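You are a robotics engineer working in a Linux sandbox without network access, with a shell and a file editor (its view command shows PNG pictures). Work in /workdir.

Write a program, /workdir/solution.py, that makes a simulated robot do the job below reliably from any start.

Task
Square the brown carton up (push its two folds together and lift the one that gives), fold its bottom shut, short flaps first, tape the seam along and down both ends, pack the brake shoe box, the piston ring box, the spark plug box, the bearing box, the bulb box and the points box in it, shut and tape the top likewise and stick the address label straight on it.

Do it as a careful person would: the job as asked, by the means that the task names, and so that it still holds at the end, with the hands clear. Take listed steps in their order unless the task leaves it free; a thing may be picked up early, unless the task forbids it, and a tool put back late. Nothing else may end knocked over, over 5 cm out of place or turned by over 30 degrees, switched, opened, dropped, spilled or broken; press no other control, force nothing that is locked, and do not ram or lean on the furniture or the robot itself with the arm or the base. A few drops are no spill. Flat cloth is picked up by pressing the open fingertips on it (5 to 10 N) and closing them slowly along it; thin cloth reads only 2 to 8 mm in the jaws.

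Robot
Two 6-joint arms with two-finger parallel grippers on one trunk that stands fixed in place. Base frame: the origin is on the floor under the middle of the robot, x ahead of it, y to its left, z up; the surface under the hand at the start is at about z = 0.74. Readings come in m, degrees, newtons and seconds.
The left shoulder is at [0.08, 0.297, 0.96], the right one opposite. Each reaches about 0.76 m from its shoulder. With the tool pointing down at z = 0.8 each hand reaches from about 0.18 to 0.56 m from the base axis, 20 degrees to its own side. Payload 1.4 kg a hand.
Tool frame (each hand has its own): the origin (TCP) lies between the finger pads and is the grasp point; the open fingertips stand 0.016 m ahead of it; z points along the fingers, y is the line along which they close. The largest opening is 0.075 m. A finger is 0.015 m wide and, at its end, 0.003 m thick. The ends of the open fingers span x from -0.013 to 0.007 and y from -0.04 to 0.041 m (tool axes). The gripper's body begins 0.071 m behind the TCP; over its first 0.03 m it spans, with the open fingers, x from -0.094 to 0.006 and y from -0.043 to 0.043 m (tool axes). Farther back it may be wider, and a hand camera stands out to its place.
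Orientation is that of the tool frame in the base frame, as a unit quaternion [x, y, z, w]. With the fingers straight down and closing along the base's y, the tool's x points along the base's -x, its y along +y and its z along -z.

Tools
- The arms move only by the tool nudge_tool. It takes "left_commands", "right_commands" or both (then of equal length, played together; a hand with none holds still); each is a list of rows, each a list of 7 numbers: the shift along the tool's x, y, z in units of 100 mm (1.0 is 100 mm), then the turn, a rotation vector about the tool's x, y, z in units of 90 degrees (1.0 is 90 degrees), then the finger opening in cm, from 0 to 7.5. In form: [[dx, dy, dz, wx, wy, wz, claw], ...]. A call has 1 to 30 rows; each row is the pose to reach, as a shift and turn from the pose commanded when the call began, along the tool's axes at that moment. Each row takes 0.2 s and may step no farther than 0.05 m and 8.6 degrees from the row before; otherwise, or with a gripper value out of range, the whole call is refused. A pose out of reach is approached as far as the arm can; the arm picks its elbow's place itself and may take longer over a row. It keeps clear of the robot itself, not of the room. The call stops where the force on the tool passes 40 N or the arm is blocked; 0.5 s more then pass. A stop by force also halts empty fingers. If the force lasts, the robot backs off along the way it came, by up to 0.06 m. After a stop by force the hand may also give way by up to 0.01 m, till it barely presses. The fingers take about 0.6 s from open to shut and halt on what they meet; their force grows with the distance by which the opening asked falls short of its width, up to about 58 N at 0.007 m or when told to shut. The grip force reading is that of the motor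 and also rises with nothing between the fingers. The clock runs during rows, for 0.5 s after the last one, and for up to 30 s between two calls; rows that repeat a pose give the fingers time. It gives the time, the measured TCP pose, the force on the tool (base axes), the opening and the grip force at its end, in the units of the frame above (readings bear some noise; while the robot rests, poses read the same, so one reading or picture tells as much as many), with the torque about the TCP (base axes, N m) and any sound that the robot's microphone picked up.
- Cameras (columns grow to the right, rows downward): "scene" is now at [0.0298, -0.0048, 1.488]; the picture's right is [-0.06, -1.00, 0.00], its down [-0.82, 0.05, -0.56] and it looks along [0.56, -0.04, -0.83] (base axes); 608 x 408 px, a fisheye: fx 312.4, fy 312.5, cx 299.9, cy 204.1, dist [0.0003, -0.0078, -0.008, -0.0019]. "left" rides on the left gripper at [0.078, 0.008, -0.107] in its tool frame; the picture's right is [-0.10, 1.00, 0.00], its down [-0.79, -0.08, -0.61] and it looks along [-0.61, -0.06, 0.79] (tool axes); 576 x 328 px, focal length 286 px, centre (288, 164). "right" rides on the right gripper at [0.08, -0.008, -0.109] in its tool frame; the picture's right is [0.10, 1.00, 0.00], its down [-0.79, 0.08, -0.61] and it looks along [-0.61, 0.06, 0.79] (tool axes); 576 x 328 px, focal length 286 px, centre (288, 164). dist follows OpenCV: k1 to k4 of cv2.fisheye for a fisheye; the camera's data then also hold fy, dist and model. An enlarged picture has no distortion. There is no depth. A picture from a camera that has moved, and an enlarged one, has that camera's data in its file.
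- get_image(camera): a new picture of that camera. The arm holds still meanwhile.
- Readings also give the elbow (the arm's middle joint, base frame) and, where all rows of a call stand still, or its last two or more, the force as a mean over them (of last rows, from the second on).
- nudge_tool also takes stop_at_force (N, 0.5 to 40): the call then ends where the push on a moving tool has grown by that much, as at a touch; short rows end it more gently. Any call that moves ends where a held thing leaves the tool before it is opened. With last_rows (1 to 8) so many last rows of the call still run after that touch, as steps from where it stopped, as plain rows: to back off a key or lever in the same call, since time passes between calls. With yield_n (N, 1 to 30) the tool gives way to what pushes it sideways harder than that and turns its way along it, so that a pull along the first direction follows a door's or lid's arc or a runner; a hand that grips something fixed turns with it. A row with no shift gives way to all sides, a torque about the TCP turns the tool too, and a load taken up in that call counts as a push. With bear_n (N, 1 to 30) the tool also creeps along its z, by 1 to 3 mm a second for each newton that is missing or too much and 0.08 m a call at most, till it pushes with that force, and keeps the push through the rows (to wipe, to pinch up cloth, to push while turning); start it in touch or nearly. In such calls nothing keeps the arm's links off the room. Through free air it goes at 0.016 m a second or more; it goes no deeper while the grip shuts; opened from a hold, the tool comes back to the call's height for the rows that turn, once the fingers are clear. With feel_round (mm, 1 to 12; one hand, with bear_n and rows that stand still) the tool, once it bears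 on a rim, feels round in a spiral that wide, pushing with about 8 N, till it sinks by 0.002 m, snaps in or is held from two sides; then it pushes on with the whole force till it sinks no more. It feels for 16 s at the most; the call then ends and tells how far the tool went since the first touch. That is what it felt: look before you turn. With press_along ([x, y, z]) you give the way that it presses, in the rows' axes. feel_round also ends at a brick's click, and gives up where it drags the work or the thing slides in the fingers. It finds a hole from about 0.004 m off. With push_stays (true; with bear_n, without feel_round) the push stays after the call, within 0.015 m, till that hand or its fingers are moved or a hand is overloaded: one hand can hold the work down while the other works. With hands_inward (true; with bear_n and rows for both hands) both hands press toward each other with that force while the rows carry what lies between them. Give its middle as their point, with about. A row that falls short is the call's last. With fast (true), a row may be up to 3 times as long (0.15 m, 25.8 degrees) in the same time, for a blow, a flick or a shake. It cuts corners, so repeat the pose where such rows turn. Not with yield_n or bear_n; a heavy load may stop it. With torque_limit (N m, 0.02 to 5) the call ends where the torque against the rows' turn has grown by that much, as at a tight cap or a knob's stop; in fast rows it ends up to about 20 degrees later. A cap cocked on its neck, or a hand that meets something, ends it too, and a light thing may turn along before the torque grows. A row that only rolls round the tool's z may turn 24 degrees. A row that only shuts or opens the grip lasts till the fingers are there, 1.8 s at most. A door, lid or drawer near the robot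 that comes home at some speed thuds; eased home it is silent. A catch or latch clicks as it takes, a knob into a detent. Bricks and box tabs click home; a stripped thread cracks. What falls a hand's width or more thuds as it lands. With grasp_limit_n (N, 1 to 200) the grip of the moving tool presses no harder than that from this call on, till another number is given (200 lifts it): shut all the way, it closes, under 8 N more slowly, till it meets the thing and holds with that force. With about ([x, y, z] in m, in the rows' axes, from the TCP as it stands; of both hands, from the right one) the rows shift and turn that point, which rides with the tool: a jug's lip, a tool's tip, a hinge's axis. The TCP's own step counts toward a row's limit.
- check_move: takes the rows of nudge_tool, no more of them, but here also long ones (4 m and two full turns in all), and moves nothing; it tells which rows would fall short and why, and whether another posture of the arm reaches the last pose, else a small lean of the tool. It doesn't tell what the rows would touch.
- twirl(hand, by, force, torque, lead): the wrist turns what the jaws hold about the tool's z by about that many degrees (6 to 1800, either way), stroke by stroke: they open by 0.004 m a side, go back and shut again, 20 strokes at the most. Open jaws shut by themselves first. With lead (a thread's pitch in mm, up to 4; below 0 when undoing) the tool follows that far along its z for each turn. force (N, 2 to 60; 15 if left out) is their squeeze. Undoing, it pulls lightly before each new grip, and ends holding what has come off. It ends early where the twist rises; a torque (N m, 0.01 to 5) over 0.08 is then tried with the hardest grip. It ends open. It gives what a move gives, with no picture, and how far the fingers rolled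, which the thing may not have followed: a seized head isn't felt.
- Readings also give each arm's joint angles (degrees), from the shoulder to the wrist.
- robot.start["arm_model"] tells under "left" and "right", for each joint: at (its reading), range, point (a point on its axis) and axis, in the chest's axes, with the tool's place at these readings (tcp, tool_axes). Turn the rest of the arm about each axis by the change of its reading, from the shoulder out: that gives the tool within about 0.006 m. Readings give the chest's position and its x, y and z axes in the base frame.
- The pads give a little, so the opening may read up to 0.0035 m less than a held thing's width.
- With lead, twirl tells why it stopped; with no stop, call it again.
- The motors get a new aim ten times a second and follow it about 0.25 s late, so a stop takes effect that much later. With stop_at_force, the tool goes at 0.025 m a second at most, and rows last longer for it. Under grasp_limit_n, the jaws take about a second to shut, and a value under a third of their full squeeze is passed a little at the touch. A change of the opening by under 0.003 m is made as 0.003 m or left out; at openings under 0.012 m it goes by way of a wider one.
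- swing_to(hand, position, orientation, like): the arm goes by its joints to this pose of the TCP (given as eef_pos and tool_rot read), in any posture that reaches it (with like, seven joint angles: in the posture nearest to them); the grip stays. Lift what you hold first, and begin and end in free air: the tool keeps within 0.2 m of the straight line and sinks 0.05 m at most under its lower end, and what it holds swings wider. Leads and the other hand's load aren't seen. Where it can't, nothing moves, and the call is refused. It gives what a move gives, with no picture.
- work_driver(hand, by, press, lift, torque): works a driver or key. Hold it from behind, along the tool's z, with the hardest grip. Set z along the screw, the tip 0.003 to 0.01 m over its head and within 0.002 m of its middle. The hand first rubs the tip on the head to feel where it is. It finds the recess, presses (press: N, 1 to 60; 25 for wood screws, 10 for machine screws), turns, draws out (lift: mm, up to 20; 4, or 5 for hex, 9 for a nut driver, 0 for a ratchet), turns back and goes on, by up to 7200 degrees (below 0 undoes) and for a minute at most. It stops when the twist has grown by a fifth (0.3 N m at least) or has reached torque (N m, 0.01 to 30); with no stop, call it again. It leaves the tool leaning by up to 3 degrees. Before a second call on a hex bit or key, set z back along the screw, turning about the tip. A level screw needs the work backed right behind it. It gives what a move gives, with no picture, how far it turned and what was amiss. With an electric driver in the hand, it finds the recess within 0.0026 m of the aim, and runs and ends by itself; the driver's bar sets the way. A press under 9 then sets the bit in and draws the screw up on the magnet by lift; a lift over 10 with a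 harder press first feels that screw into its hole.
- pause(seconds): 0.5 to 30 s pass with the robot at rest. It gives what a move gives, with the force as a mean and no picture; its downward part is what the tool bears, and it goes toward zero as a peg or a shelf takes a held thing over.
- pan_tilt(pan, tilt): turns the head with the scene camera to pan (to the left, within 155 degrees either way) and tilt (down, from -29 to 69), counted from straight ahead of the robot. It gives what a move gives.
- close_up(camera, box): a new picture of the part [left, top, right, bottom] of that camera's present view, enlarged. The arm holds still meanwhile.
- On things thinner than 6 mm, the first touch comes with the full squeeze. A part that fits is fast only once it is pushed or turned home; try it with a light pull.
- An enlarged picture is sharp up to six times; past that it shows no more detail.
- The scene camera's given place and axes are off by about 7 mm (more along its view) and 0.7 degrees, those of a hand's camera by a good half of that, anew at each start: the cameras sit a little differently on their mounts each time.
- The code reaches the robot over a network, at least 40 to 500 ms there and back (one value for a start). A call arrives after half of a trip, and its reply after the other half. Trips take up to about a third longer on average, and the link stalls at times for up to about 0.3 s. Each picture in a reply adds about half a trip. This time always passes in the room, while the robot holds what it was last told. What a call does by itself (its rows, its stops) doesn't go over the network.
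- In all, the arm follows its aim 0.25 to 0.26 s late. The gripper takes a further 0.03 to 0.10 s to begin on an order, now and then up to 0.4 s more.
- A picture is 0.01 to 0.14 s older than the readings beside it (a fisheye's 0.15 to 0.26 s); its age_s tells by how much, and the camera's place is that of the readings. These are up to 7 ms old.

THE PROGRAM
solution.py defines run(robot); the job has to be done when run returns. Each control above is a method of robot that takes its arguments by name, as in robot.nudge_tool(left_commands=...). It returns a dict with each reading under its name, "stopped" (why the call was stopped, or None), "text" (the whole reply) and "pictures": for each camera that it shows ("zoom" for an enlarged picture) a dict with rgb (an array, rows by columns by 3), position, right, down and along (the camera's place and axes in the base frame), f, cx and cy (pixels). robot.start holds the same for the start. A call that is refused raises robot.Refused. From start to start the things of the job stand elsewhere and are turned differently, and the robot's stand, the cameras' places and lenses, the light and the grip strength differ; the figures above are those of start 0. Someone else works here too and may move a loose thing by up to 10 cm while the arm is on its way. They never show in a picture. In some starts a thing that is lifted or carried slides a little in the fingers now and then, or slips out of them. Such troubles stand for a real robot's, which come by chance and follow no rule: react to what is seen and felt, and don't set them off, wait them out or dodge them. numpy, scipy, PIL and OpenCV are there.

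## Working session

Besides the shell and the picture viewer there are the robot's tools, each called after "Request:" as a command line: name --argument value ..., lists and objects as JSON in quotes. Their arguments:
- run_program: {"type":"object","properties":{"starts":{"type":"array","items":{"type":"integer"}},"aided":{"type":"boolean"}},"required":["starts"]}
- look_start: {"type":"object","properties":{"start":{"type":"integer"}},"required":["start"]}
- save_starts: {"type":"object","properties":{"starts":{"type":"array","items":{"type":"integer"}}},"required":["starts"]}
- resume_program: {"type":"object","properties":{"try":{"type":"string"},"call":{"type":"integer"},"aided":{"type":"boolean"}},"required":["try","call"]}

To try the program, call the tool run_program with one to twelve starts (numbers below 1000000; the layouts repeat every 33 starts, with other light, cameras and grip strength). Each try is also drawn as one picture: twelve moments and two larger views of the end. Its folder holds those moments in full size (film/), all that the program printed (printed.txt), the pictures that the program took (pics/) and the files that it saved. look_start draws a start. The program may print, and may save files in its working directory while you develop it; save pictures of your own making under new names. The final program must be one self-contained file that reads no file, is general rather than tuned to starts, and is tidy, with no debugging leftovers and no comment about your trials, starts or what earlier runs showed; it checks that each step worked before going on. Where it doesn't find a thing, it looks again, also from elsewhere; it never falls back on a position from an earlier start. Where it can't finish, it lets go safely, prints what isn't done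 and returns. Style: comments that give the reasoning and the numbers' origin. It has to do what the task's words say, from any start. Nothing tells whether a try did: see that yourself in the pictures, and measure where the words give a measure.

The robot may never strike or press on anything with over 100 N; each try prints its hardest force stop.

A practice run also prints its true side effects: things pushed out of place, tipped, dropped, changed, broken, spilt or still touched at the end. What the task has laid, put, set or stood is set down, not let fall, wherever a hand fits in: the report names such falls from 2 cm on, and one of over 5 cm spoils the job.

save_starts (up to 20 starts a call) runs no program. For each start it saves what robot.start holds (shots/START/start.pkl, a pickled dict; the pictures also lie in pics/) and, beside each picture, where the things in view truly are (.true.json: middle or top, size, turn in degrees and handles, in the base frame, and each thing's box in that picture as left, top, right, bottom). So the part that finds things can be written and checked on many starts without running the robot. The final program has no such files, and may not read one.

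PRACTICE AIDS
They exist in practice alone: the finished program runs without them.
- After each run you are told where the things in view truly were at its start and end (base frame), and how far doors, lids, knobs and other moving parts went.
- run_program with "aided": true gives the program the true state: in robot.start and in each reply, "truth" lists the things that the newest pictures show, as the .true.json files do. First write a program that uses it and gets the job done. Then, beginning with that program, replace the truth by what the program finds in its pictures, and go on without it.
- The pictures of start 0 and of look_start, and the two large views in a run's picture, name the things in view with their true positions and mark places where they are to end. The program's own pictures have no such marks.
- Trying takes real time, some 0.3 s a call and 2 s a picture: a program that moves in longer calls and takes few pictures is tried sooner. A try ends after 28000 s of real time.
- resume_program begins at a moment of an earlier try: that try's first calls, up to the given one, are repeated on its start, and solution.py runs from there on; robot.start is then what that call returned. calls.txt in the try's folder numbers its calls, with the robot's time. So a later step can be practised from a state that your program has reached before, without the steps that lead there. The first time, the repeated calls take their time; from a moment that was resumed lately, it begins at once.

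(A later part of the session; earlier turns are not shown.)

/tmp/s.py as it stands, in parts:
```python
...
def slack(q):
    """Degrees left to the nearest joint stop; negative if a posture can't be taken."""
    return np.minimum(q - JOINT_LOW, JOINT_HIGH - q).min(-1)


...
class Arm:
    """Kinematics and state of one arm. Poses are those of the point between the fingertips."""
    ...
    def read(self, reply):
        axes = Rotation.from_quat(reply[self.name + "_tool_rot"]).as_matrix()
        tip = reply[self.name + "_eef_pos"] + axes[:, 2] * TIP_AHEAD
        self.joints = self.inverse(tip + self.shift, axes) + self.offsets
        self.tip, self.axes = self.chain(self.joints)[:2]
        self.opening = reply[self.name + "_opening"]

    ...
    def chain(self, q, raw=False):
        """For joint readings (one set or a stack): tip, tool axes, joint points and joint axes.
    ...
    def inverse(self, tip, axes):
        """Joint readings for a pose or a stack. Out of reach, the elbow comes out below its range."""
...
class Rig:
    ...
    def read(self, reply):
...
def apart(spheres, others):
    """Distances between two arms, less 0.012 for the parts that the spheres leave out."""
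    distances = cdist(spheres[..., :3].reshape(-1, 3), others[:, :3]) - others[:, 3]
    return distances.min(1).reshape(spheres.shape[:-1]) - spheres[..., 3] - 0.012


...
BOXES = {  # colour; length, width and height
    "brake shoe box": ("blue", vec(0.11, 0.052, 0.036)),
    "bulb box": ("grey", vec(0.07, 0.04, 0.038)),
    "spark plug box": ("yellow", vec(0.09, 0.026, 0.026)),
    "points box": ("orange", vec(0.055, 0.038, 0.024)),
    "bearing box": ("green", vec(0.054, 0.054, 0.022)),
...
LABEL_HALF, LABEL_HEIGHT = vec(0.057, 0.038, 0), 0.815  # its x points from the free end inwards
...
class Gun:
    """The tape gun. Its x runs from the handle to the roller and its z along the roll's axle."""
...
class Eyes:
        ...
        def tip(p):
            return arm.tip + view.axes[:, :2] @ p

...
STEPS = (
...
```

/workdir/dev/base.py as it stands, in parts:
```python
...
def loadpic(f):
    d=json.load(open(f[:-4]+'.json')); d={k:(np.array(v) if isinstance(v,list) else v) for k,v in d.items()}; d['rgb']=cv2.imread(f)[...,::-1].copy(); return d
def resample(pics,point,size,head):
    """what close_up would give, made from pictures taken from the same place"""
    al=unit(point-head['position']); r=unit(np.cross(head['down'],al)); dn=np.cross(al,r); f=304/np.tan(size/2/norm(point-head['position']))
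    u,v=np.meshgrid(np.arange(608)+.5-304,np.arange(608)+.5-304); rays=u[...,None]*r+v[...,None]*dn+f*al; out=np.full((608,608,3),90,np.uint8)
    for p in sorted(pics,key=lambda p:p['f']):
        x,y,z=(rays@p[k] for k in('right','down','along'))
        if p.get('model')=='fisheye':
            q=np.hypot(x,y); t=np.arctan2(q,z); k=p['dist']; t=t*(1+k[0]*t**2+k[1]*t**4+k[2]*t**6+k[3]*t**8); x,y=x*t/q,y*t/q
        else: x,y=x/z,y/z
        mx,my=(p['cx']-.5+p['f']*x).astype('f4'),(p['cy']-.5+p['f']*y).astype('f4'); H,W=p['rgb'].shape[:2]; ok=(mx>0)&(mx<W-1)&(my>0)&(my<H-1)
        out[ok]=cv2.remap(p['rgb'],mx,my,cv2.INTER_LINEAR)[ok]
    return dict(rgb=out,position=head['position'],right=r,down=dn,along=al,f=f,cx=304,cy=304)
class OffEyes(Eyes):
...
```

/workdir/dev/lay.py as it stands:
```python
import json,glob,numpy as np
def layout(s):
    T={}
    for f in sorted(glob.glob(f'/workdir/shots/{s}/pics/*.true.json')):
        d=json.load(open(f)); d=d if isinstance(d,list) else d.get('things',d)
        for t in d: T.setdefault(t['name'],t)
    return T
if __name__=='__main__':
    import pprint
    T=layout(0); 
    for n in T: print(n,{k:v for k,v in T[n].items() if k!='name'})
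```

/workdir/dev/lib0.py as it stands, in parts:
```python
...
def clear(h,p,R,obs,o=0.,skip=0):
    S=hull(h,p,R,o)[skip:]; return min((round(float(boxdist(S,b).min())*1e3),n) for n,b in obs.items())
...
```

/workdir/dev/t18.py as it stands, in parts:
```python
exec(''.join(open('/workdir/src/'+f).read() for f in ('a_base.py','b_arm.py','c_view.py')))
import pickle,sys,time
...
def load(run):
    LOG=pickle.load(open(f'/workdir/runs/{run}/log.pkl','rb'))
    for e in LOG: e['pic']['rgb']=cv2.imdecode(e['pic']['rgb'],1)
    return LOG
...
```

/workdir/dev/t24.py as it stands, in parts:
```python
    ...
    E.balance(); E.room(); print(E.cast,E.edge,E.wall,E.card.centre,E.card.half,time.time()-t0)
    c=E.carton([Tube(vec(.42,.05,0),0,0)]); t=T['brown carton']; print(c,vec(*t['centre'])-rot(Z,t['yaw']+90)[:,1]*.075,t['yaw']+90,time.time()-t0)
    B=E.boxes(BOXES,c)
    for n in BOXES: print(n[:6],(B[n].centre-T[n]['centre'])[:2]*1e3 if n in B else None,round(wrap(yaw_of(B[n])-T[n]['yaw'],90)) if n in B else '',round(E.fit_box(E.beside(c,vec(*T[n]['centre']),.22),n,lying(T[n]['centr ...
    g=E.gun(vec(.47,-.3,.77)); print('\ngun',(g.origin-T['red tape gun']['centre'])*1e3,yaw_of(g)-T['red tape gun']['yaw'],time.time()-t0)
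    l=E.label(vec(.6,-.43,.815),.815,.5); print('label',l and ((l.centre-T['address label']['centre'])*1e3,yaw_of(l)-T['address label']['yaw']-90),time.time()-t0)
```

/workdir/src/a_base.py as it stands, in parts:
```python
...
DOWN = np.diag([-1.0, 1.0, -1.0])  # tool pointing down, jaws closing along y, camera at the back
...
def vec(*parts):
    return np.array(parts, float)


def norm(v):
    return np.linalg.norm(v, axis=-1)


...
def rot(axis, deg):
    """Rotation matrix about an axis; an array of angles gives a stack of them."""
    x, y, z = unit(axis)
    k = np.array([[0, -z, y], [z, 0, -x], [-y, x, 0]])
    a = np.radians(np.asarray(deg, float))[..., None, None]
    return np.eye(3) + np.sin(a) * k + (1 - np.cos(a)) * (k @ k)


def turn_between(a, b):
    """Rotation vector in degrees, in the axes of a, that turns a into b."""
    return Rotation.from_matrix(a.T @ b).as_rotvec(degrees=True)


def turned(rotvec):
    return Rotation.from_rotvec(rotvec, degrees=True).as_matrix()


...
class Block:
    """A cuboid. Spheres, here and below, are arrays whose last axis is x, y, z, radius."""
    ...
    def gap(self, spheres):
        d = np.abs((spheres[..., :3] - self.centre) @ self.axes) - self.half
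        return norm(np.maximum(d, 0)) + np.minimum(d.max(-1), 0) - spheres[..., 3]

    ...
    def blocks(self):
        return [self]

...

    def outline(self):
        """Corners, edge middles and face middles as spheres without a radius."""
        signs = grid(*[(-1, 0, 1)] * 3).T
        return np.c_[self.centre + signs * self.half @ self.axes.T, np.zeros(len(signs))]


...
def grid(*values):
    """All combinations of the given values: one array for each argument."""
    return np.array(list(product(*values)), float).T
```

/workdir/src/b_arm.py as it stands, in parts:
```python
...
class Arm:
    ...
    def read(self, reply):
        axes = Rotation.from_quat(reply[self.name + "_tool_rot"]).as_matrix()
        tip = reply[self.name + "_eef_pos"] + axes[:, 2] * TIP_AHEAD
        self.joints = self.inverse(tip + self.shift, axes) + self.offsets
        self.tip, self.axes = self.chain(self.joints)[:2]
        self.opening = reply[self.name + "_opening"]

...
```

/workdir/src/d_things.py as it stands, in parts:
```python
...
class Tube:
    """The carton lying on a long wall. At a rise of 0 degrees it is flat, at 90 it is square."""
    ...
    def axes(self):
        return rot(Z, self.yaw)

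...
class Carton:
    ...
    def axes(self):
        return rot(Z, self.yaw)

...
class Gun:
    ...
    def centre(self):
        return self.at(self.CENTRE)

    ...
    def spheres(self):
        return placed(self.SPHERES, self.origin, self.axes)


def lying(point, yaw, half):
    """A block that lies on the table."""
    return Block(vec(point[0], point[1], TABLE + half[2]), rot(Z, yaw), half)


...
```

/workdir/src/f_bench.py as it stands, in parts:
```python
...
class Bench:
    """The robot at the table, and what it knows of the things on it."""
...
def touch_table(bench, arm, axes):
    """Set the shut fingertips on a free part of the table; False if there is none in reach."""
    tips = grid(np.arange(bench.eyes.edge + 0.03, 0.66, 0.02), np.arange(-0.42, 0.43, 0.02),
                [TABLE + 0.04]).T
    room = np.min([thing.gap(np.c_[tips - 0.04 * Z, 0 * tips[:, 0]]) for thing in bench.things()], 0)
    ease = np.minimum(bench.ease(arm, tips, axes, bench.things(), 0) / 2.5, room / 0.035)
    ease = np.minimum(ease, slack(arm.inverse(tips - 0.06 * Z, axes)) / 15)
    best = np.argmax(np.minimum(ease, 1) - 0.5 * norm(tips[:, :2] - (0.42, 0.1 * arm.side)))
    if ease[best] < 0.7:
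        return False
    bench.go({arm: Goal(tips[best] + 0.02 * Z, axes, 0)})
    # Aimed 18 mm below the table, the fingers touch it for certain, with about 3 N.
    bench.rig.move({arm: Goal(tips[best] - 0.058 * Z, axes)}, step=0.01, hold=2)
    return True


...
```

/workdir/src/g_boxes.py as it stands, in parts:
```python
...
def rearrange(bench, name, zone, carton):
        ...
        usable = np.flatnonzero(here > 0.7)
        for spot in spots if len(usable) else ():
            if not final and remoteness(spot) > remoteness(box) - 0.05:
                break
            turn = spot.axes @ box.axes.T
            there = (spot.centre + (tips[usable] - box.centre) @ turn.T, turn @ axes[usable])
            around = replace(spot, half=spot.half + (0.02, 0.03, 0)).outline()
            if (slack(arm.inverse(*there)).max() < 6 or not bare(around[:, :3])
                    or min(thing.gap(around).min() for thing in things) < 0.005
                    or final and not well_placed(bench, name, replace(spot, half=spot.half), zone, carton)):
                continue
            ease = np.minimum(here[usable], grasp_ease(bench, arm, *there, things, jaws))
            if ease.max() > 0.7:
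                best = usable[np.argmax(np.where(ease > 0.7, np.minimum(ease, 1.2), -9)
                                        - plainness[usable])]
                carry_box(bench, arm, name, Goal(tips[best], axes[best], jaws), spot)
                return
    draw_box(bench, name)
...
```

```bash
            rig.move({arm: at(z)}, step=0.012, turn=4, hold=1)
            arm.correct([X, Y] if z < height + 0.01 else np.eye(3))
    packed = holds(arm, box)
    release(bench, arm, 2 * box.half[1] + 0.007)
    rig.move({arm: at(clear)}, step=0.015)
    bench.rest(arm)
    if not packed:
        raise Trouble(f"the {name} has slipped out of the hand")


def pack(bench):
    for name in BERTHS:
        bench.attempt(slide, packing_place(bench))
        bench.attempt(pack_box, name)


E
cat > h_carton.py <<'E'
# ----------------------------------------------------------------------------------------- carton

def between(start, end, t):
    """A carton part of the way to the place of another."""
    return replace(start, centre=lerp(start.centre, end.centre, t),
                   yaw=start.yaw + t * (end.yaw - start.yaw))


def both(bench, goal, stages):
    """Paths for both arms, from goal(side, *stage) for each stage; side is 1 for the left."""
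    return {arm: [goal(arm.side, *stage) for stage in stages] for arm in bench.arms}


def drag_flat(bench, target):
    """Slide the flat carton under the fingertips of both hands."""
    start = bench.carton

    def goal(side, t, above, force=0):
        tube = between(start, target, t)
        return Goal(tube.at(0, 0.115 * side - 0.075, TABLE + 0.009 + above),
                    tube.axes @ rot(Y, -12) @ rot(X, -20 * side) @ DOWN, 0, -force * Z)

    bench.approach({arm: goal(arm.side, 0, 0.05) for arm in bench.arms})
    bench.rig.move(both(bench, goal, [(0, 0), (0, 0, 3.5), (0.5, 0, 3.5), (1, 0, 3.5)]), step=0.01)
    for arm in bench.arms:
        arm.correct([X, Y], gain=1)  # the hands lag under the table's friction
    bench.rig.move(both(bench, goal, [(1, 0, 3.5)] * 3 + [(1, 0), (1, 0.06)]), step=0.015)
    bench.rest()
    bench.see_carton(between(start, target, 1), start)


def square(bench):
    """Push the two folds together, lift the right one, and bend the carton past square."""
    rig, tube = bench.rig, bench.see_carton()
    for _ in range(3):
        if tube.rise < 20 and shifted(tube, squaring_place(bench), 0.02, 7):
            drag_flat(bench, squaring_place(bench))
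            tube = bench.carton
    fold = 2 * SHORT - CARD  # the right fold swings at this distance about the wall on the table

    def left(gap, above, lean):
        return Goal(tube.at(0, LONG + gap, TABLE + above), tube.axes @ rot(X, -lean) @ DOWN, 0)

    def right(angle, radius, above=0.0):
        lean = np.interp(angle, (0, 45, 118, 135), (15, 42, 42, 25))
        return Goal(tube.at(0, -LONG - radius * cos(angle), TABLE + above + radius * sin(angle)),
                    tube.axes @ rot(X, lean) @ DOWN, 0)

    def move(stages, **options):
        rig.move(dict(zip(bench.arms, map(list, zip(*stages)))), **options)

    bench.approach({bench.left: left(0.017, 0.05, 20), bench.right: right(0, fold + 0.016, 0.05)})
    move([(left(0.017, -0.003, 20), right(0, fold + 0.016, -0.003))], step=0.012, hold=1)
    move([(left(0, -0.002, 20), right(0, fold - 0.003, -0.002))], step=0.005)
    # The right fingertip runs 10 mm inside the fold's arc: it squeezes, then slips under the wall.
    move([(left(0, np.interp(a, (75, 100), (-0.002, 0.004)), np.interp(a, (0, 60, 100), (20, 44, 58))),
           right(a, np.interp(a, (90, 118), (0.14, 0.135)), 0.002))
          for a in (3, 6, 10, 20, 30, 45, 60, 75, 90, 100, 110, 118)], step=0.008)
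    # The creases spring back by about 50 degrees. The left hand gives way for the rest of the bend.
    away = left(0.15, 0.09, 58)
    move([(left(0.1, 0.03, 58), right(120, 0.135)), (away, right(137, 0.125)),
          (away, right(143, 0.125))], step=0.01, hold=8)
    rig.move({bench.right: [right(a, 0.135) for a in (130, 115, 100, 80)]
              + [right(70, 0.15), right(60, 0.19)]}, step=0.012)
    bench.carton = replace(tube, centre=tube.at(0, 0.03, 0), rise=90)
    bench.rest()
    tube = bench.see_carton(bench.carton, replace(tube, rise=45), tube)
    if abs(tube.rise - 90) > 10:
        raise Trouble("the carton is not square")


def pinches(bench, arm, start, end, wall):
    """How easily, and with what tool axes, a hand can push on a wall's middle along the way."""
    towards, tilt, roll = grid(range(-60, 61, 15), range(35, 80, 10), range(-180, 180, 20))
    ease = np.full(len(tilt), np.inf)
    for t in (0, 0.5, 1):
        carton = between(start, end, t)
        point, normal = on_wall(carton, wall)
        # The hand turns by half as much as the carton.
        axes = tilted(bearing(-normal) + towards + (0.5 - t) * (end.yaw - start.yaw) / 2, tilt, roll)
        things = bench.things(bench.carton) + carton.blocks()
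        alive = ease > 0
        ease[alive] = np.minimum(ease[alive], bench.ease(arm, point + 0.012 * normal, axes[alive],
                                                         things, 0))
        if t == 0:
            first = axes
    # Fingers that point at the wall hold by their tips; their backs are slippery.
    merit = np.minimum(ease, 1.2) + 0.7 * cos(towards) * sin(tilt) - 0.0005 * abs(roll)
    return ease[merit.argmax()], first[merit.argmax()]


def on_wall(carton, wall):
    """The point of a wall at which it is pinched, and its outer normal."""
    normal = carton.axes @ SIDES[wall]
    height = TABLE + SHORT if isinstance(carton, Tube) else carton.top - 0.035
    return carton.centre + normal * (LONG if wall % 2 else SHORT) + height * Z, normal


def slide(bench, target):
    """Slide and turn the carton to a place, pinched between the fingertips of both hands."""
    rig = bench.rig
    for _ in range(8):
        start = bench.see_carton()
        if not shifted(start, target, 0.016, 5):
            return
        aim = replace(target, yaw=start.yaw + wrap(target.yaw - start.yaw, 180))
        strokes = int(abs(aim.yaw - start.yaw) / 40) + 1
        walls = (LEFT_SIDE, RIGHT_SIDE) if isinstance(start, Tube) else range(4)
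        plans = []
        for share, wall in product(np.array([1, 0.6, 0.3]) / strokes, walls):
            if on_wall(start, wall)[1][1] > 0 and (not plans or max(p[0] for p in plans) < 0.9):
                end = between(start, aim, share)
                sides = {1: wall, -1: (wall + 2) % 4}
                found = {arm.side: pinches(bench, arm, start, end, sides[arm.side])
                         for arm in bench.arms}
                plans.append((min(ease for ease, _ in found.values()), end, sides, found))
        ease, end, sides, found = max(plans, key=lambda plan: plan[0])
        if ease < 0.3:
            raise Trouble("the carton stands where the hands can't take it")
        force = 8 if not bench.boxes else 5  # more for the packed carton

        def goal(side, t, gap, force=0):
            point, normal = on_wall(between(start, end, t), sides[side])
            return Goal(point + gap * normal, rot(Z, t * (end.yaw - start.yaw) / 2) @ found[side][1],
                        0, -force * normal)

        bench.approach({arm: goal(arm.side, 0, 0.03) for arm in bench.arms})
        rig.move(both(bench, goal, [(0, 0.001)] + [(t, 0.001, force) for t in np.linspace(0, 1, 5)]),
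                 step=0.008, turn=2, hold=1)
        for arm in bench.arms:  # make up for the lag along the walls
            arm.correct([np.cross(Z, on_wall(end, sides[arm.side])[1]), Z], gain=1)
        rig.move(both(bench, goal, [(1, 0.001, force)] * 3 + [(1, 0.001), (1, 0.035)]), step=0.012)
        bench.carton = end
        bench.rest()
    raise Trouble("the carton does not go to its place")


def tumble(bench, back, heights, result):
    """Turn the carton a quarter turn away from the robot.

    Pinched at its ends that far back of its middle and lifted, it swings under its own weight,
    and the hands roll along with it. heights are those of the pinch: at first, at most, at last.
    """
    rig, start = bench.rig, bench.see_carton()
    low, high, last = heights
    point = start.centre - back * start.axes[:, 0]

    def goal(side, t, z, gap, force=0):
        axes = rot(Z, start.yaw * (1 - t))
        tool = axes @ rot(Y, 43.5 * t - 35) @ rot(X, -45 * side) @ DOWN @ rot(Z, -40 * side)
        return Goal(lerp(point, result.centre, t) + axes @ vec(0, side * (LONG + gap), z), tool, 0,
                    axes @ vec(0, -side * force, force / 15))

    bench.approach({arm: goal(arm.side, 0, low, 0.035) for arm in bench.arms})
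    rig.move(both(bench, goal, [(0, low, 0.001), (0, low, 0, 6)]), step=0.008, hold=2)
    rig.move(both(bench, goal, [(t, lerp(low, high, sin(min(90, 135 * t))), 0, 6)
                                for t in np.arange(1, 11) / 10]), step=0.006, turn=3, hold=3)
    rig.move(both(bench, goal, [(1, last - 0.003, 0, 6)]), step=0.007, hold=2)
    rig.move(both(bench, goal, [(1, last, 0.013), (1, last + 0.02, 0.05)]), step=0.01)
    bench.carton = result
    bench.rest()
    if type(bench.see_carton(result, start)) is not type(result):
        raise Trouble("the carton has not turned over")


def stand_on_top(bench):
    """From lying to standing on the edges of its top flaps."""
    tube = bench.see_carton()
    if isinstance(tube, Tube):
        place = replace(tube, centre=bench.spot + 0.025 * X, yaw=0)
        if shifted(tube, replace(place, centre=vec(place.centre[0], tube.centre[1], 0)), 0.03, 12):
            slide(bench, place)
        y = np.clip(bench.spot[1], *(bench.carton.centre[1] + (-0.04, 0.04)))
        tumble(bench, 0.025, (0.817, 0.935, 0.888), Carton(vec(bench.spot[0], y, 0), 0, inverted=True))


def lay_down(bench):
    carton = bench.see_carton()
    if isinstance(carton, Carton):
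        slide(bench, replace(carton, centre=bench.spot + 0.02 * X, yaw=0))
        tumble(bench, 0.038, (0.868, 0.92, 0.855), Tube(bench.spot + 0.02 * X, 0, 90, taped=True))


def stand_upright(bench):
    tube = bench.see_carton()
    if isinstance(tube, Tube):
        if shifted(tube, replace(tube, centre=bench.spot + 0.02 * X, yaw=0), 0.035, 12):
            slide(bench, replace(tube, centre=bench.spot + 0.02 * X, yaw=0))
        tumble(bench, 0.042, (0.82, 0.895, 0.836), Carton(bench.spot + vec(0.01, 0.03, 0), 0, False))


# ------------------------------------------------------------------------------------------ flaps

# Each hand has to come at its flap from outside; these yaws of the carton leave both the reach.
SHORT_FLAPS_YAW, SEAM_YAW, LABEL_YAW = 20, 66, 105


def on_flap(carton, side, angle, radius, axes, force=0):
    """Shut fingers on the outer face of a flap, that far from its hinge, pressing on it."""
    hinge, flap = carton.flap(side, angle)
    return Goal(hinge + flap @ vec(CARD, 0, radius), axes, 0, -force * flap[:, 0])


def fold_short_flaps(bench):
    """Both at once, so that the pushes cancel. Held at 154 degrees, they spring back to level."""
    slide(bench, replace(bench.carton, centre=bench.spot, yaw=SHORT_FLAPS_YAW))
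    rig, carton = bench.rig, bench.carton

    def goal(side, angle, force=0, away=0):
        # The hands come upright as they dip between the long flaps.
        lean = np.interp(angle, (0, 60, 100, 150), (55, 38, 18, 2))
        tilt = np.interp(angle, (0, 100), (-10, 8) if side > 0 else (25, 14))
        axes = carton.axes @ rot(Y, -tilt) @ rot(X, -side * lean) @ DOWN
        pose = on_flap(carton, LEFT_SIDE if side > 0 else RIGHT_SIDE, angle, 0.054, axes, force)
        return pose.moved(carton.axes @ vec(-0.022, 0.06 * side * away, 0.04 * away))

    bench.approach({arm: goal(arm.side, -25) for arm in bench.arms})
    rig.move(both(bench, goal, [(a, 3.5) for a in np.linspace(-15, 154, 10)]))
    rig.pause(4)
    rig.move(both(bench, goal, [(a,) for a in np.linspace(150, 45, 6)] + [(45, 0, 1)]))
    bench.carton = replace(carton, flaps=vec(0, 90, 0, 90))
    bench.rest()
    if bench.see_carton(bench.carton, carton).flaps[1::2].min() < 55:
        raise Trouble("a short flap has not stayed down")


def break_long_flaps(bench):
    """Start the stiff creases of the long flaps with open jaws: one finger bears on the wall at
    the hinge while the other levers the flap over. The two hands push against each other."""
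    rig, carton = bench.rig, bench.carton

    def goal(side, angle, out, above, force=0):
        normal = carton.axes[:, 0] * side
        across = Z * cos(angle) - normal * sin(angle)  # from the lower finger to the upper one
        pointing = -Z * sin(angle) - normal * cos(angle)
        # The hands come in askew, and the left one upside down, to stay within their joints.
        swing, roll = (34, -5) if side > 0 else (15, 1)
        across = rot(pointing, roll) @ across
        lower = carton.at(side * (SHORT + 0.003 + out), 0, above)
        return Goal(lower + 0.039 * across, frame(rot(across, swing) @ pointing, -side * across),
                    WIDE, -force * normal)

    bench.approach({arm: goal(arm.side, 38, 0.075, 0) for arm in bench.arms})
    for stage in ((38, 0.052, -0.004), (38, 0.04, -0.004, 4), (38, 0.02, -0.004, 7),
                  (38, 0, -0.004, 10), (52, 0, -0.015, 7), (62, 0, -0.015, 6)):
        rig.move(both(bench, goal, [stage]), step=0.008, turn=3)
        for arm in bench.arms:
            arm.correct([Z])
    rig.pause(2.5)
    rig.move(both(bench, goal, [(52, 0, -0.015), (40, 0.01, 0), (38, 0.075, 0.02)]), step=0.015, turn=4)
    bench.carton = replace(carton, flaps=vec(35, 90, 35, 90))


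def press_long_flaps(bench):
    """Press both long flaps level for a while; they then rest about half shut."""
    rig, carton = bench.rig, bench.carton

    def goal(side, angle, force=0, away=0):
        first, last = ((-76, 52, -117), (-75, 49, -92)) if side > 0 else ((83, 44, 124), (86, 47, 86))
        axes = rot(Z, carton.yaw - SEAM_YAW) @ tilted(*lerp(first, last, angle / 90))
        pose = on_flap(carton, FAR_SIDE if side > 0 else NEAR_SIDE, angle, 0.05, axes, force)
        return pose.moved(away * (side * carton.axes[:, 0] + 0.4 * Z))

    bench.approach({arm: goal(arm.side, 15, 0, 0.03) for arm in bench.arms})
    rig.move(both(bench, goal, [(a, np.interp(a, (20, 50, 90), (0, 4, 7)))
                                for a in np.linspace(20, 90, 7)]), step=0.012)
    rig.pause(3.5)
    rig.move(both(bench, goal, [(80,), (60,), (40,), (40, 0, 0.07)]))
    bench.carton = replace(carton, flaps=vec(45, 90, 45, 90))


def fold_long_flaps(bench):
    slide(bench, replace(bench.carton, centre=bench.spot, yaw=SEAM_YAW))
    if bench.carton.flaps[::2].min() < 22:
        break_long_flaps(bench)
        bench.rest()
        if bench.see_carton().flaps[::2].min() < 15:
            raise Trouble("a long flap has not given way")
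    press_long_flaps(bench)
    bench.rest()
    # The open hand that is to hold them down spans flaps that are shut by 32 degrees or more.
    if bench.see_carton().flaps[::2].min() < 35:
        raise Trouble("a long flap has sprung back")


E
cat > i_tape.py <<'E'
# ------------------------------------------------------------------------------------------- tape

def gun_grasps(gun, reverse, tilts):
    """Fingertip points and tool axes on the handle, from above.

    The gun lies pointing away from the robot, and can only be taken with the hand's body towards
    the roller. To tape, the wrist needs the reverse grasp; so the gun is parked crosswise, where
    both are in reach, and taken anew. With the body over the roll, the hand has to keep back.
    """
    axes = rot(Y, -np.asarray(tilts, float)) @ DOWN @ rot(Z, 180 * reverse)
    along = [-0.046 if reverse else np.interp(tilt, (0, 25), (-0.066, -0.048)) for tilt in tilts]
    return gun.origin + grid(along, [-0.016], [-0.021]).T @ gun.axes.T, gun.axes @ axes


def gun_ease(bench, gun, reverse, tilts, things):
    tips, axes = gun_grasps(gun, reverse, tilts)
    return np.minimum(*(bench.ease(bench.right, tips + up * Z, axes, things, 0.06) for up in (0, 0.08)))


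def parking_place(bench):
    """A place for the gun where both grasps are in reach, out of the carton's way."""
    things = bench.things(bench.gun, bench.carton)
    options = []
    for x, y, yaw in grid(np.arange(bench.eyes.edge + 0.02, bench.eyes.edge + 0.22, 0.015),
                          np.arange(-0.4, -0.12, 0.015), range(-110, -39, 5)).T:
        gun = Gun(vec(x, y, Gun.HEIGHT), rot(Z, yaw))
        spheres = gun.spheres()
        room = min(min(thing.gap(spheres).min() for thing in things),
                   (norm(spheres[:, :2] - bench.spot[:2]) - spheres[:, 3]).min() - 0.14,
                   gun.centre[0] - bench.eyes.edge - 0.04)
        if room > 0:
            home = np.minimum(gun_ease(bench, gun, False, GUN_TILTS, things), 9)
            ease = min(home[bench.gun_tilt], gun_ease(bench, gun, True, [15], things)[0])
            options.append((min(ease, 1.3) + min(room / 0.03, 1.3) + min(ease, room / 0.02, 1), gun))
    if not options:
        raise Trouble("there is no room to park the tape gun")
    return max(options, key=lambda option: option[0])[1]


GUN_TILTS = np.arange(0, 41, 5)


def take_gun(bench, reverse, tilt):
    rig, arm, gun = bench.rig, bench.right, bench.gun
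    (tip,), (axes,) = gun_grasps(gun, reverse, [tilt])
    grasp = Goal(tip, axes, 0.06)
    bench.go({arm: grasp.moved(-0.09 * axes[:, 2])})
    seen = bench.eyes.gun(gun.origin)
    if not seen or shifted(gun, seen, 0.012, 8, 360):
        bench.rest(arm)
        if shifted(gun, bench.see_gun(), 0.005, 3, 360):
            raise Trouble("the tape gun has moved")
        bench.go({arm: grasp.moved(-0.09 * axes[:, 2])})
    rig.move({arm: grasp.moved(-0.04 * axes[:, 2])}, step=0.015)
    rig.settle(arm)
    rig.move({arm: grasp}, step=0.01, hold=1)
    arm.correct()
    rig.move({arm: grasp}, hold=1)
    rig.grip(arm, 0)
    if not holds_gun(arm):
        rig.grip(arm, grasp.jaws)
        raise Trouble("the tape gun is not in the hand")
    gripped = (gun.at(Gun.GRIP) - arm.tip) @ arm.axes * (1, 0, 1)  # the jaws centre the handle
    hold_gun(bench, Gun(gripped - axes.T @ gun.axes @ Gun.GRIP, axes.T @ gun.axes))
    bench.gun = None
    rig.move({arm: grasp.moved(0.1 * Z, jaws=0)}, step=0.012)


def holds_gun(arm):
    return 0.018 < arm.opening < 0.027  # the handle is 0.025 wide


def hold_gun(bench, held):
    bench.held_gun = held
    bench.right.load = Load(held.spheres(), held.at(Gun.ROLLER), Gun.WEIGHT, held.centre)


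def holding(bench, gun):
    """The goal of the right hand that brings the held gun to a pose."""
    axes = gun.axes @ bench.held_gun.axes.T
    return Goal(gun.origin - axes @ bench.held_gun.origin, axes, 0)


def put_gun(bench, place):
    rig, arm, goal = bench.rig, bench.right, holding(bench, place)
    bench.go({arm: goal.moved(0.08 * Z)})
    rig.move({arm: goal.moved(0.025 * Z)}, step=0.015)
    rig.settle(arm)
    rig.move({arm: goal.moved(0.002 * Z)}, step=0.006, hold=1)
    arm.load = replace(arm.load, weight=0)  # the hand sinks until the table bears the gun
    rig.move({arm: goal}, hold=2)
    release(bench, arm, 0.06)
    bench.gun, bench.held_gun = place, None
    rig.move({arm: arm.aim.moved(-0.1 * goal.axes[:, 2])})
    bench.rest(arm)


def move_gun(bench, place=None):
    """Carry the gun to its parking place, or to the given one, with the hand's body over the roll."""
    gun = bench.see_gun()
    things = bench.things(gun)
    ease = gun_ease(bench, gun, False, GUN_TILTS, things)
    if place:
        ease = np.minimum(ease, gun_ease(bench, place, False, GUN_TILTS, things))
    bench.gun_tilt = np.argmax(np.minimum(ease, 1) - 0.005 * abs(GUN_TILTS - 20))
    if not place:
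        place = bench.gun_park = parking_place(bench)
    take_gun(bench, False, GUN_TILTS[bench.gun_tilt])
    bench.gun_home = bench.gun_home or gun
    put_gun(bench, place)
    if shifted(place, bench.see_gun(), 0.025, 12, 360):
        raise Trouble("the tape gun is not where it was put")


def lay_tape(bench):
    """Run the tape up the far end wall, along the seam and down the near one, and cut it."""
    rig, left, right = bench.rig, bench.left, bench.right
    carton = bench.see_carton()
    across, ahead = carton.axes[:, 0], carton.axes[:, 1]
    reach = Gun.ROLLER_RADIUS + CARD / 2  # from the fold lines to the roller's axle

    def gun_goal(along, above, lean):
        """The gun stands on its roller, with the handle leaning forwards."""
        axes = carton.axes @ rot(X, -lean) @ np.column_stack([-Z, -Y, -X])
        return holding(bench, Gun(carton.at(0, along, above) - axes @ Gun.ROLLER, axes))

    def roll(along, above, lean, forward=0, down=0, step=0.006, hold=0):
        """Move the roller, pushing so; gives where along and how far above the top it has got."""
        goal = replace(gun_goal(along, above, lean), push=forward * ahead - down * Z)
        rig.move({right: goal}, step=step, turn=3, hold=hold)
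        right.correct([across] + [ahead] * (not forward) + [Z] * (not down), gain=0.5)
        return ((right.contact() - carton.at(0, 0, 0)) @ carton.axes)[1:]

    def straddle(along, above, jaws, force=0):
        return Goal(carton.at(0, along, 0.003 + above), carton.axes @ tilted(-90, 42, 0), jaws,
                    -force * Z)

    def steady(out, above, force=0):
        axes = rot(Z, carton.yaw - SEAM_YAW) @ tilted(-85, 49, -118)
        return Goal(carton.at(0.052 + out, 0.03, 0.003 + above), axes, 0, -force * Z)

    bench.go({right: gun_goal(-LONG - 0.07, -0.03, 0)})
    rig.settle(right)
    if not holds_gun(right):
        raise Trouble("the tape gun has slipped out of the hand")
    hold_gun(bench, bench.eyes.seek("the tape gun", bench.eyes.held_gun, right, bench.held_gun))
    # The open left hand straddles the seam and presses both long flaps shut.
    bench.approach({left: straddle(0.06, 0.08, WIDE)})
    rig.move({left: [straddle(0.06, 0.05, WIDE), straddle(0.06, 0, WIDE, 10)]}, step=0.008, hold=2)
    rig.move({left: straddle(0.06, 0, 0.035, 13)}, hold=5)
    carton = bench.carton = replace(carton, flaps=np.full(4, 90.0))

    rig.heard.clear()
    roll(-LONG - 0.035, -0.05, 0, step=0.015, hold=1)
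    roll(-LONG - reach - 0.004, -0.05, 0)
    wall = roll(-LONG - reach, -0.05, 0, forward=5, hold=3)[0]
    along, above = roll(wall, -0.015, 0, forward=4)
    for height in np.arange(-0.011, 0.035, 0.004):  # up in small steps until the wall gives out
        if along < wall + 0.006:
            along, above = roll(wall, height, 0, forward=3)
    along = roll(max(along, wall + 0.015), above, 0, forward=1, down=2)[0]
    roll(max(along, wall + 0.025), reach, 0, down=4)
    for along in (-0.07, -0.035, 0):
        roll(along, reach, np.interp(along, (-0.1, 0), (0, 5)), down=4)
    # The tape now holds the flaps; the left hand moves aside and holds the carton instead.
    rig.move({left: [straddle(0.06, 0, 0.035), straddle(0.11, 0.04, 0.035)]}, step=0.012)
    rig.move({left: straddle(0.11, 0.04, 0).moved(0.08 * across)})
    bench.go({left: steady(0.02, 0.04)})
    rig.move({left: [steady(0, 0), steady(0, 0, 16)]}, step=0.008)
    # The handle leans ever farther forwards, so that the roller can reach down the near wall.
    for along in np.arange(0.015, 0.091, 0.015):
        top = roll(along, reach, 5 + 450 * along, down=5.5)[1]
    # Pressed on the corner the roller would stick, so it goes round it free.
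    for along, above in ((0.094, 0.002), (LONG + reach + 0.008, 0.002),
                         (LONG + reach + 0.008, -0.026), (LONG + reach + 0.003, -0.026)):
        roll(along, top + above, 48)
    roll(LONG + reach, top - 0.026, 48, forward=-5.5, hold=1)
    for above in np.arange(0.036, 0.081, 0.011):
        roll(LONG + reach, top - above, 48, forward=-5.5, step=0.004)
    # Drawn away from the wall and raised, the gun brings its blade onto the tape.
    for away in np.arange(0.004, 0.13, 0.02):
        roll(LONG + reach + away, -0.06 + 0.3 * away, 48 - 300 * away)
    rig.move({left: [steady(0, 0.005), steady(0.06, 0.05)]}, step=0.012)
    roll(LONG + 0.1, 0.06, 10, step=0.02)
    bench.rest(left)


def tape(bench):
    slide(bench, replace(bench.carton, centre=bench.spot, yaw=SEAM_YAW))
    if not bench.held_gun:
        if not bench.gun_park or shifted(bench.gun_park, bench.see_gun(), 0.025, 12, 360):
            move_gun(bench)
        take_gun(bench, True, 15)
    lay_tape(bench)
    put_gun(bench, bench.gun_park)
    if bench.see_carton().flaps.min() < 70:
        raise Trouble("the tape does not hold the flaps")


def return_gun(bench):
    if shifted(bench.gun_home, bench.see_gun(), 0.025, 12, 360):
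        move_gun(bench, bench.gun_home)


E
cat > j_label.py <<'E'
# ------------------------------------------------------------------------------------------ label

LABEL_INSET = 0.04  # from the label's middle to the fingertips, on its free end


def label_axes(yaw, swing):
    """Jaws above and below a level label, the fingers dipping by 30 degrees and swung aside."""
    return rot(Z, yaw) @ rot(Y, 30) @ rot(Z, swing) @ frame(X, Z)


def take_label(bench):
    """Pinch the end that overhangs the feeder and draw the label off. Gives the hand's swing."""
    rig, arm, eyes = bench.rig, bench.right, bench.eyes
    label = bench.label = eyes.seek("the label", eyes.label, bench.label.centre, LABEL_HEIGHT)
    inwards = label.axes[:, 0]
    tip = label.centre - LABEL_INSET * inwards
    things = [thing for thing in bench.things() if thing is not bench.fixtures[-1]]
    swings = np.arange(-45, 11, 5.0)
    axes = label_axes(yaw_of(label), swings)
    ease = np.min([bench.ease(arm, tip + by, axes, things, 0.03) for by in
                   (0, -0.05 * inwards, 0.12 * Z - 0.1 * inwards)], 0)
    best = np.argmax(np.minimum(ease, 2) - 0.02 * abs(swings))
    grasp = Goal(tip, axes[best], 0.022)
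    bench.go({arm: grasp.moved(0.06 * Z - 0.05 * inwards, jaws=0.03)})
    rig.move({arm: grasp.moved(-0.045 * inwards, jaws=0.03)}, step=0.015)
    rig.settle(arm)
    rig.move({arm: grasp}, step=0.008, hold=1)
    arm.correct()
    rig.move({arm: grasp}, hold=1)
    rig.grip(arm, 0, 20)
    rig.move({arm: arm.aim.moved(0.12 * Z - 0.1 * inwards)}, step=0.008)
    hanging = Block(0.035 * Z, np.eye(3), vec(0.04, 0.025, 0.055))
    arm.load = Load(hanging.outline())
    return swings[best]


def stick_label(bench):
    """Lay the label on the top, its long side along the seam, and press it on."""
    rig, left, right = bench.rig, bench.left, bench.right
    slide(bench, replace(bench.carton, centre=bench.spot, yaw=LABEL_YAW))
    swing = take_label(bench)
    bench.rest(right)
    carton = bench.see_carton()

    def place(ahead, above):
        return carton.at(-0.028, -ahead, above)

    def lay(ahead, above, jaws=0):
        return Goal(place(ahead, above), label_axes(carton.yaw - 90, swing), jaws)

    def press(ahead, above, force=0):
        return Goal(place(ahead, above), tilted(-45, 45, -60), 0, -force * Z)

    bench.approach({right: lay(-0.025, 0.095)})
    # The free end droops and touches first; the hand comes down along the arc of the paper.
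    rig.move({right: [lay(-0.025, 0.07), lay(-0.035, 0.05), lay(-0.045, 0.025), lay(-0.05, 0.01)]},
             step=0.008, hold=1)
    right.load = None
    bench.go({left: press(0.035, 0.05)})
    rig.move({left: [press(0.035, 0.003), press(0.035, 0.003, 5)]}, step=0.01, hold=2)
    rig.grip(right, 0.01)
    rig.move({right: lay(-0.085, 0.014, 0.01)}, step=0.005)
    rig.move({right: lay(-0.15, 0.05, 0.01)}, step=0.012)
    bench.rest(right)
    # Wiping would drag the label along, so it is pressed on spot by spot.
    rig.move({left: [press(0.035, 0.003), press(0.035, 0.02)]}, step=0.01)
    for ahead in (0, -0.04):
        rig.move({left: [press(ahead, 0.02), press(ahead, 0.003), press(ahead, 0.003, 6)]},
                 step=0.01, hold=2)
        rig.move({left: [press(ahead, 0.003), press(ahead, 0.02)]}, step=0.01)
    rig.move({left: left.aim.moved(0.04 * Z)})
    bench.rest()
    label = bench.eyes.seek("the label", bench.eyes.label, place(0, 0), carton.top + CARD)
    if abs(wrap(yaw_of(label) - bench.see_carton().yaw, 90)) > 8:
        print("The label is not straight.")


E
cat > k_run.py <<'E'
# -------------------------------------------------------------------------------------------- job

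STEPS = (
    ("looking over the table", get_ready),
    ("making room", make_room),
    ("squaring the carton", square),
    ("standing it on its top", stand_on_top),
    ("folding the short bottom flaps", fold_short_flaps),
    ("folding the long bottom flaps", fold_long_flaps),
    ("taping the bottom", tape),
    ("laying the carton down", lay_down),
    ("standing it upright", stand_upright),
    ("packing the boxes", pack),
    ("folding the short top flaps", fold_short_flaps),
    ("folding the long top flaps", fold_long_flaps),
    ("taping the top", tape),
    ("sticking on the label", stick_label),
    ("putting the tape gun back", return_gun),
)


def run(robot):
    bench = Bench(robot)
    for number, (_, step) in enumerate(STEPS):
        try:
            bench.attempt(step)
        except Trouble as trouble:
            print(f"Stopped: {trouble}. Not done:", ", ".join(what for what, _ in STEPS[number:]))
            return
    print("Done.")
E
cd ..; cat src/[a-w]_*.py > /tmp/s.py; python -c "exec(open('/tmp/s.py').read())"; wc /tmp/s.py; python -m pyflakes /tmp/s.py 2>&1 | head
```

```text
 2079 12038 96809 /tmp/s.py
python3.13: No module named pyflakes
```

```bash
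cd /workdir/dev; cat > dry.py <<'E'
exec(open('base.py').read())
from lay import layout
import traceback
STIFFNESS=STIFFNESS*1e6
def quat(R): return Rotation.from_matrix(R).as_quat()
class Robot:
    class Refused(Exception): pass
    def __init__(s):
        s.P={'left':(vec(.2994,.2535,.9553),DOWN,.075),'right':(vec(.272,-.022,.956),DOWN,.075)}; s.t=0; s.calls=0; s.pics=0; s.start=s.reply(); s.hook=None
    def reply(s):
        r=dict(stopped=None,text='',t=s.t)
        for h,(p,R,o) in s.P.items(): r[h+'_eef_pos']=p; r[h+'_tool_rot']=quat(R); r[h+'_opening']=o
        return r
    def pause(s,seconds): s.t+=seconds; return s.reply()
    def nudge_tool(s,left_commands=None,right_commands=None,**k):
        C={h:np.array(c) for h,c in(('left',left_commands),('right',right_commands)) if c}; P0=dict(s.P); s.calls+=1
        for i in range(len(next(iter(C.values())))):
            for h,c in C.items():
                p,R,_=P0[h]; n=(p+R@c[i,:3]*.1,R@turned(c[i,3:6]*90),c[i,6]/100)
                assert norm(n[0]-s.P[h][0])<.05 and norm(turn_between(n[1],s.P[h][1]))<8.6,(h,i,norm(n[0]-s.P[h][0]))
                s.P[h]=n[:2]+(max(n[2],W.get(h,0)),)
            s.t+=.2; s.hook(C)
        s.t+=.7; return s.reply()
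W={}
class FakeEyes:
    def __init__(s,rig): s.head={'position':vec(.03,0,1.488)}; s.edge,s.wall=EDGE,WALLY; s.card=lying((EDGE+.6,WALLY+.55),0,vec(.1,.2,.17))
    def seek(s,what,f,*a): robot.pics+=1; return f(*a)
    def balance(s): return True
    def room(s): return True
    def carton(s,g,o=()): return g[0] if bench.carton else TUBE
    def gun(s,near): return bench.gun or GUN
    def held_gun(s,a,h): return h
    def label(s,near,h,size=0): return LABEL
    def boxes(s,names,c): return {n:BX[n] for n in names}
    def box(s,n,g,c): robot.pics+=1; return g
    def bare(s,k): return lambda p:p[:,1].max()<WALLY+1.08
    def fingertip(s,arm):
        robot.pics+=1
        class V:
            def remount(s,m): pass
            def project(s,t): return vec(0,0)
            def scale(s,t): return 1
        return V(),vec(0,0)
Eyes=FakeEyes
_tb,_tg,_rel,_sv,_cal,_cb,_db=take_box,take_gun,release,Arm.solve,calibrate,carry_box,draw_box
def take_box(b,arm,name,g):
    gr=b.rig.grip
    def grip(a,o,f=200): W[a.name]=2*b.boxes[name].half[1]-.002; gr(a,o,f)
    b.rig.grip=grip
    try: return _tb(b,arm,name,g)
    finally: del b.rig.grip
def take_gun(b,*a):
    gr=b.rig.grip
    def grip(a,o,f=200): W[a.name]=.022; gr(a,o,f)
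    b.rig.grip=grip
    try: return _tg(b,*a)
    finally: del b.rig.grip
def release(b,arm,o): W.pop(arm.name,0); _rel(b,arm,o)
def calibrate(b):
    _cal(b)
    for a in b.arms: a.calibrate(np.zeros(6),np.zeros(3))
def carry_box(b,arm,name,g,t): NOTE.append('%s:%s>%.2f,%.2f'%(arm.name[0],name[:3],*t.centre[:2])); _cb(b,arm,name,g,t)
def draw_box(b,name): NOTE.append('DRAW '+name[:3]); _db(b,name)
_tt=touch_table
def touch_table(b,a,x):
    r=_tt(b,a,x)
    if not r: NOTE.append('notouch')
    return r
def solve(s,tip,axes):
    q=_sv(s,tip,axes); t,a=s.chain(q)[:2]; l=norm(turn_between(a,axes))
    if l>M.get('lean',(2,))[0]: M['lean']=(round(l),s.name,tip.round(2).tolist(),'miss %.0f'%(norm(t-tip)*1e3))
    return q
Arm.solve=solve
def hook(C):
    S={}
    for a in bench.arms:
        p,R,o=robot.P[a.name]; S[a]=a.spheres(a.inverse(p+R[:,2]*.016,R),round(o,3))
    G={'arms':apart(S[bench.left],S[bench.right]).min()}
    for a in bench.arms:
        if a.name in C:
            for n,t in [('wall',bench.fixtures[0])]+list(zip(('card','feeder'),bench.fixtures[1:]))+[(n[:3],b) for n,b in bench.boxes.items()]+[('gun',b) for b in (bench.gun.blocks() if bench.gun else [])]:
                G[a.name[0]+n]=min(G.get(a.name[0]+n,9),t.gap(S[a]).min())
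    for n,g in G.items():
        if g<M.get(n,.004 if n!='arms' else .01): M[n]=round(g,3)
STAND=json.load(open('stands.json'))
quiet=os.environ.get('Q'); last=int(os.environ.get('N',99))
for st in map(int,sys.argv[1:]):
    T=layout(st); EDGE,WALLY=STAND[str(st)]; t=T.get('brown carton')
    if t: TUBE=Tube(vec(*t['centre'][:2],0),t['yaw']+90,0)
    else: TUBE=Tube(vec(EDGE+.18,WALLY+.56,0),0,0)
    t=T.get('red tape gun',dict(centre=[EDGE+.212,WALLY+.225],yaw=5)); GUN=Gun(vec(*t['centre'][:2],Gun.HEIGHT),rot(Z,t['yaw']))
    t=T.get('address label',dict(centre=[EDGE+.29,WALLY+.1,.815],yaw=-90)); LABEL=Block(vec(*t['centre']),rot(Z,t['yaw']+90),LABEL_HALF)
    BX={n:lying(T[n]['centre'],T[n]['yaw'],BOXES[n][1]/2) for n in BOXES}
    robot=Robot(); robot.hook=hook; bench=Bench(robot); W.clear(); print('== start',st,EDGE,WALLY)
    for what,step in STEPS[:last]:
        M={}; NOTE=[]; t0=time.time()
        try: step(bench)
        except Trouble as e: print('  ',what,'TROUBLE',e,NOTE); break
        if step is not make_room: M={k:v for k,v in M.items() if not (step in(tape,return_gun) and k=='rgun' and v>-.006)}
        if not quiet or M or NOTE: print('  ',what,'t=%d calls=%d pics=%d cpu %.0f'%(robot.t,robot.calls,robot.pics,time.time()-t0) if not quiet else '',{k:(v if k=='lean' else float(v)) for k,v in M.items()},*NOTE)
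E
python - <<'E'
exec(open('base.py').read())
from lay import layout
# stand offsets from the position of the table's far right corner in the start pictures: print rough values
out={}
for s in range(33):
    T=layout(s); l=T.get('address label'); B=np.array([T[n]['centre'] for n in BOXES])
    pic=loadpic(sorted(glob.glob(f'/workdir/shots/{s}/pics/*scene.png'))[0])
    E=OffEyes([pic],pic); 
    try: E.balance(); E.room()
    except Exception as e: print(e)
    print(s,round(E.edge,3),round(E.wall,3),l and l['centre'][:2],B[:,0].min(),end=' | ')
    out[s]=[round(E.edge/.05)*.05,E.wall]
json.dump(out,open('stands.json','w'))
E
cat /workdir/runs/047_start0/printed.txt; python t24.py 2>&1 | grep '^\['
```

```text
0 0.24 -0.372 [0.535, -0.438] 0.346 | 1 0.302 -0.644 [0.588, -0.539] 0.354 | 2 0.35 -0.472 [0.767, -0.427] 0.473 | 3 0.258 -0.508 None 0.323 | 4 0.342 -0.412 [0.643, -0.325] 0.414 | 5 0.304 -0.508 [0.598, -0.497] 0.34 | 6 0.244 -0.516 [0.543, -0.475] 0.289 | 7 0.34 -0.468 [0.652, -0.493] 0.415 | 8 0.2 -0.356 None 0.264 | 9 0.256 -0.384 [0.604, -0.384] 0.354 | 10 0.296 -0.424 [0.692, -0.375] 0.386 | 11 0.308 -0.568 [0.593, -0.425] 0.334 | 12 0.296 -0.452 [0.586, -0.444] 0.329 | 13 0.256 -0.432 None 0.317 | 14 0.248 -0.384 [0.456, -0.399] 0.339 | 15 0.202 -0.336 [0.563, -0.333] 0.247 | 16 0.29 -0.444 [0.593, -0.425] 0.497 | 17 0.346 -0.38 [0.643, -0.375] 0.397 | 18 0.202 -0.376 [0.493, -0.475] 0.259 | 19 0.192 -0.44 [0.512, -0.449] 0.256 | 20 0.192 -0.448 [0.625, -0.453] 0.252 | 21 0.294 -0.44 [0.593, -0.325] 0.361 | 22 0.184 -0.376 [0.621, -0.344] 0.269 | 23 0.246 -0.612 [0.531, -0.531] 0.338 | 24 0.21 -0.368 [0.501, -0.401] 0.262 | 25 0.298 -0.384 [0.593, -0.375] 0.347 | 26 0.196 -0.468 [0.471, -0.535] 0.295 | 27 0.29 -0.392 [0.691, -0.433] 0.436 | 28 0.232 -0.576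 [0.563, -0.545] 0.302 | 29 0.206 -0.588 [0.604, -0.497] 0.275 | 30 0.254 -0.536 [0.53, -0.482] 0.34 | 31 0.292 -0.424 [0.664, -0.404] 0.379 | 32 0.312 -0.532 [0.573, -0.546] 0.368 | [ 0.001 -0.047] 0.2400000000000001 -0.5279999999999998 [0.806 0.074 0.91 ] [0.1  0.21 0.17] 0.27065134048461914
[ 0.003 -0.022] 0.3420000000000002 -0.4399999999999997 [0.872 0.078 0.91 ] [0.1   0.214 0.17 ] 0.23745989799499512
[-0.024 -0.048] 0.2440000000000001 -0.5839999999999999 [ 0.766 -0.064  0.91 ] [0.1   0.212 0.17 ] 0.2489485740661621
```

```bash
cd /workdir/dev; python - <<'E'
import json
from lay import layout
S=json.load(open('stands.json'))
for s in range(33):
    l=layout(s).get('address label'); dy=round((l['centre'][1]+.435)/.05)*.05 if l else {3:-.1,8:.05,13:-.05}[s]
    S[str(s)]=[round(S[str(s)][0]-.007,3),round(dy-.533,3)]
json.dump(S,open('stands.json','w'))
E
time python dry.py 6 4 2>&1 | tail -50
```

```text
== start 6 0.243 -0.583
   looking over the table t=93 calls=27 pics=22 cpu 2 {'lbul': -0.006, 'rgun': -0.021}
the points box is out of reach; trying again
the points box is out of reach; trying again
the points box is out of reach; trying again
   making room TROUBLE the points box is out of reach ['l:pis>0.36,0.42', 'DRAW poi', 'DRAW poi', 'DRAW poi', 'DRAW poi']
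== start 4 0.343 -0.433
   looking over the table t=96 calls=28 pics=22 cpu 2 {'rgun': -0.01}
the points box is out of reach; trying again
the points box is out of reach; trying again
the points box is out of reach; trying again
   making room TROUBLE the points box is out of reach ['l:spa>0.38,0.40', 'DRAW poi', 'DRAW poi', 'DRAW poi', 'DRAW poi']
real	0m7.091s
user	0m7.176s
sys	0m0.056s
```

```bash
cd /workdir/src; python - <<'E'
a=open('a_base.py').read()
a=a.replace('''    def outline(self):
        """Corners, edge middles and face middles as spheres without a radius."""
        signs = grid(*[(-1, 0, 1)] * 3).T
        return np.c_[self.centre + signs * self.half @ self.axes.T, np.zeros(len(signs))]
''','''    def points(self, counts=(5, 3, 2)):
        """A lattice of points that fills it, as spheres without a radius."""
        lattice = grid(*(np.linspace(-1, 1, n) for n in counts)).T
        return np.c_[self.centre + lattice * self.half @ self.axes.T, np.zeros(len(lattice))]
''')
open('a_base.py','w').write(a)
for f in ('g_boxes.py','j_label.py'):
    s=open(f).read().replace('.outline()','.points()').replace("half=spot.half + (0.02, 0.03, 0)).points()","half=spot.half + (0.02, 0.03, 0)).points((8, 7, 1))").replace("replace(spot, half=spot.half), zone","spot, zone")
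    s=s.replace("min(thing.gap(around).min() for thing in things) < 0.005","min(thing.gap(around - (0, 0, box.half[2], 0)).min() for thing in things) < 0.005")
    open(f,'w').write(s)
s=open('f_bench.py').read()
i=s.index("    room = np.min([thing.gap"); j=s.index("    best = np.argmax(np.minimum(ease, 1) - 0.5")
s=s[:i]+'''    # Judged 4 cm higher, things and all, so that the table itself does not count.
    things = [replace(thing, centre=thing.centre + 0.04 * Z) for thing in bench.things()]
    ease = np.minimum(bench.ease(arm, tips, axes, things, 0) / 4,
                      slack(arm.inverse(tips - 0.06 * Z, axes)) / 15)
'''+s[j:]
open('f_bench.py','w').write(s)
E
cd ../dev; time python dry.py 6 4 2>&1 | tail -50
```

```text
== start 6 0.243 -0.583
   looking over the table t=95 calls=28 pics=22 cpu 2 {}
the points box is out of reach; trying again
the points box is out of reach; trying again
the points box is out of reach; trying again
   making room TROUBLE the points box is out of reach ['l:pis>0.38,0.40', 'DRAW poi', 'DRAW poi', 'DRAW poi', 'DRAW poi']
== start 4 0.343 -0.433
   looking over the table t=88 calls=27 pics=22 cpu 2 {}
the points box is out of reach; trying again
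the points box is out of reach; trying again
the points box is out of reach; trying again
   making room TROUBLE the points box is out of reach ['l:spa>0.40,0.40', 'DRAW poi', 'DRAW poi', 'DRAW poi', 'DRAW poi']
real	0m6.737s
user	0m6.818s
sys	0m0.068s
```

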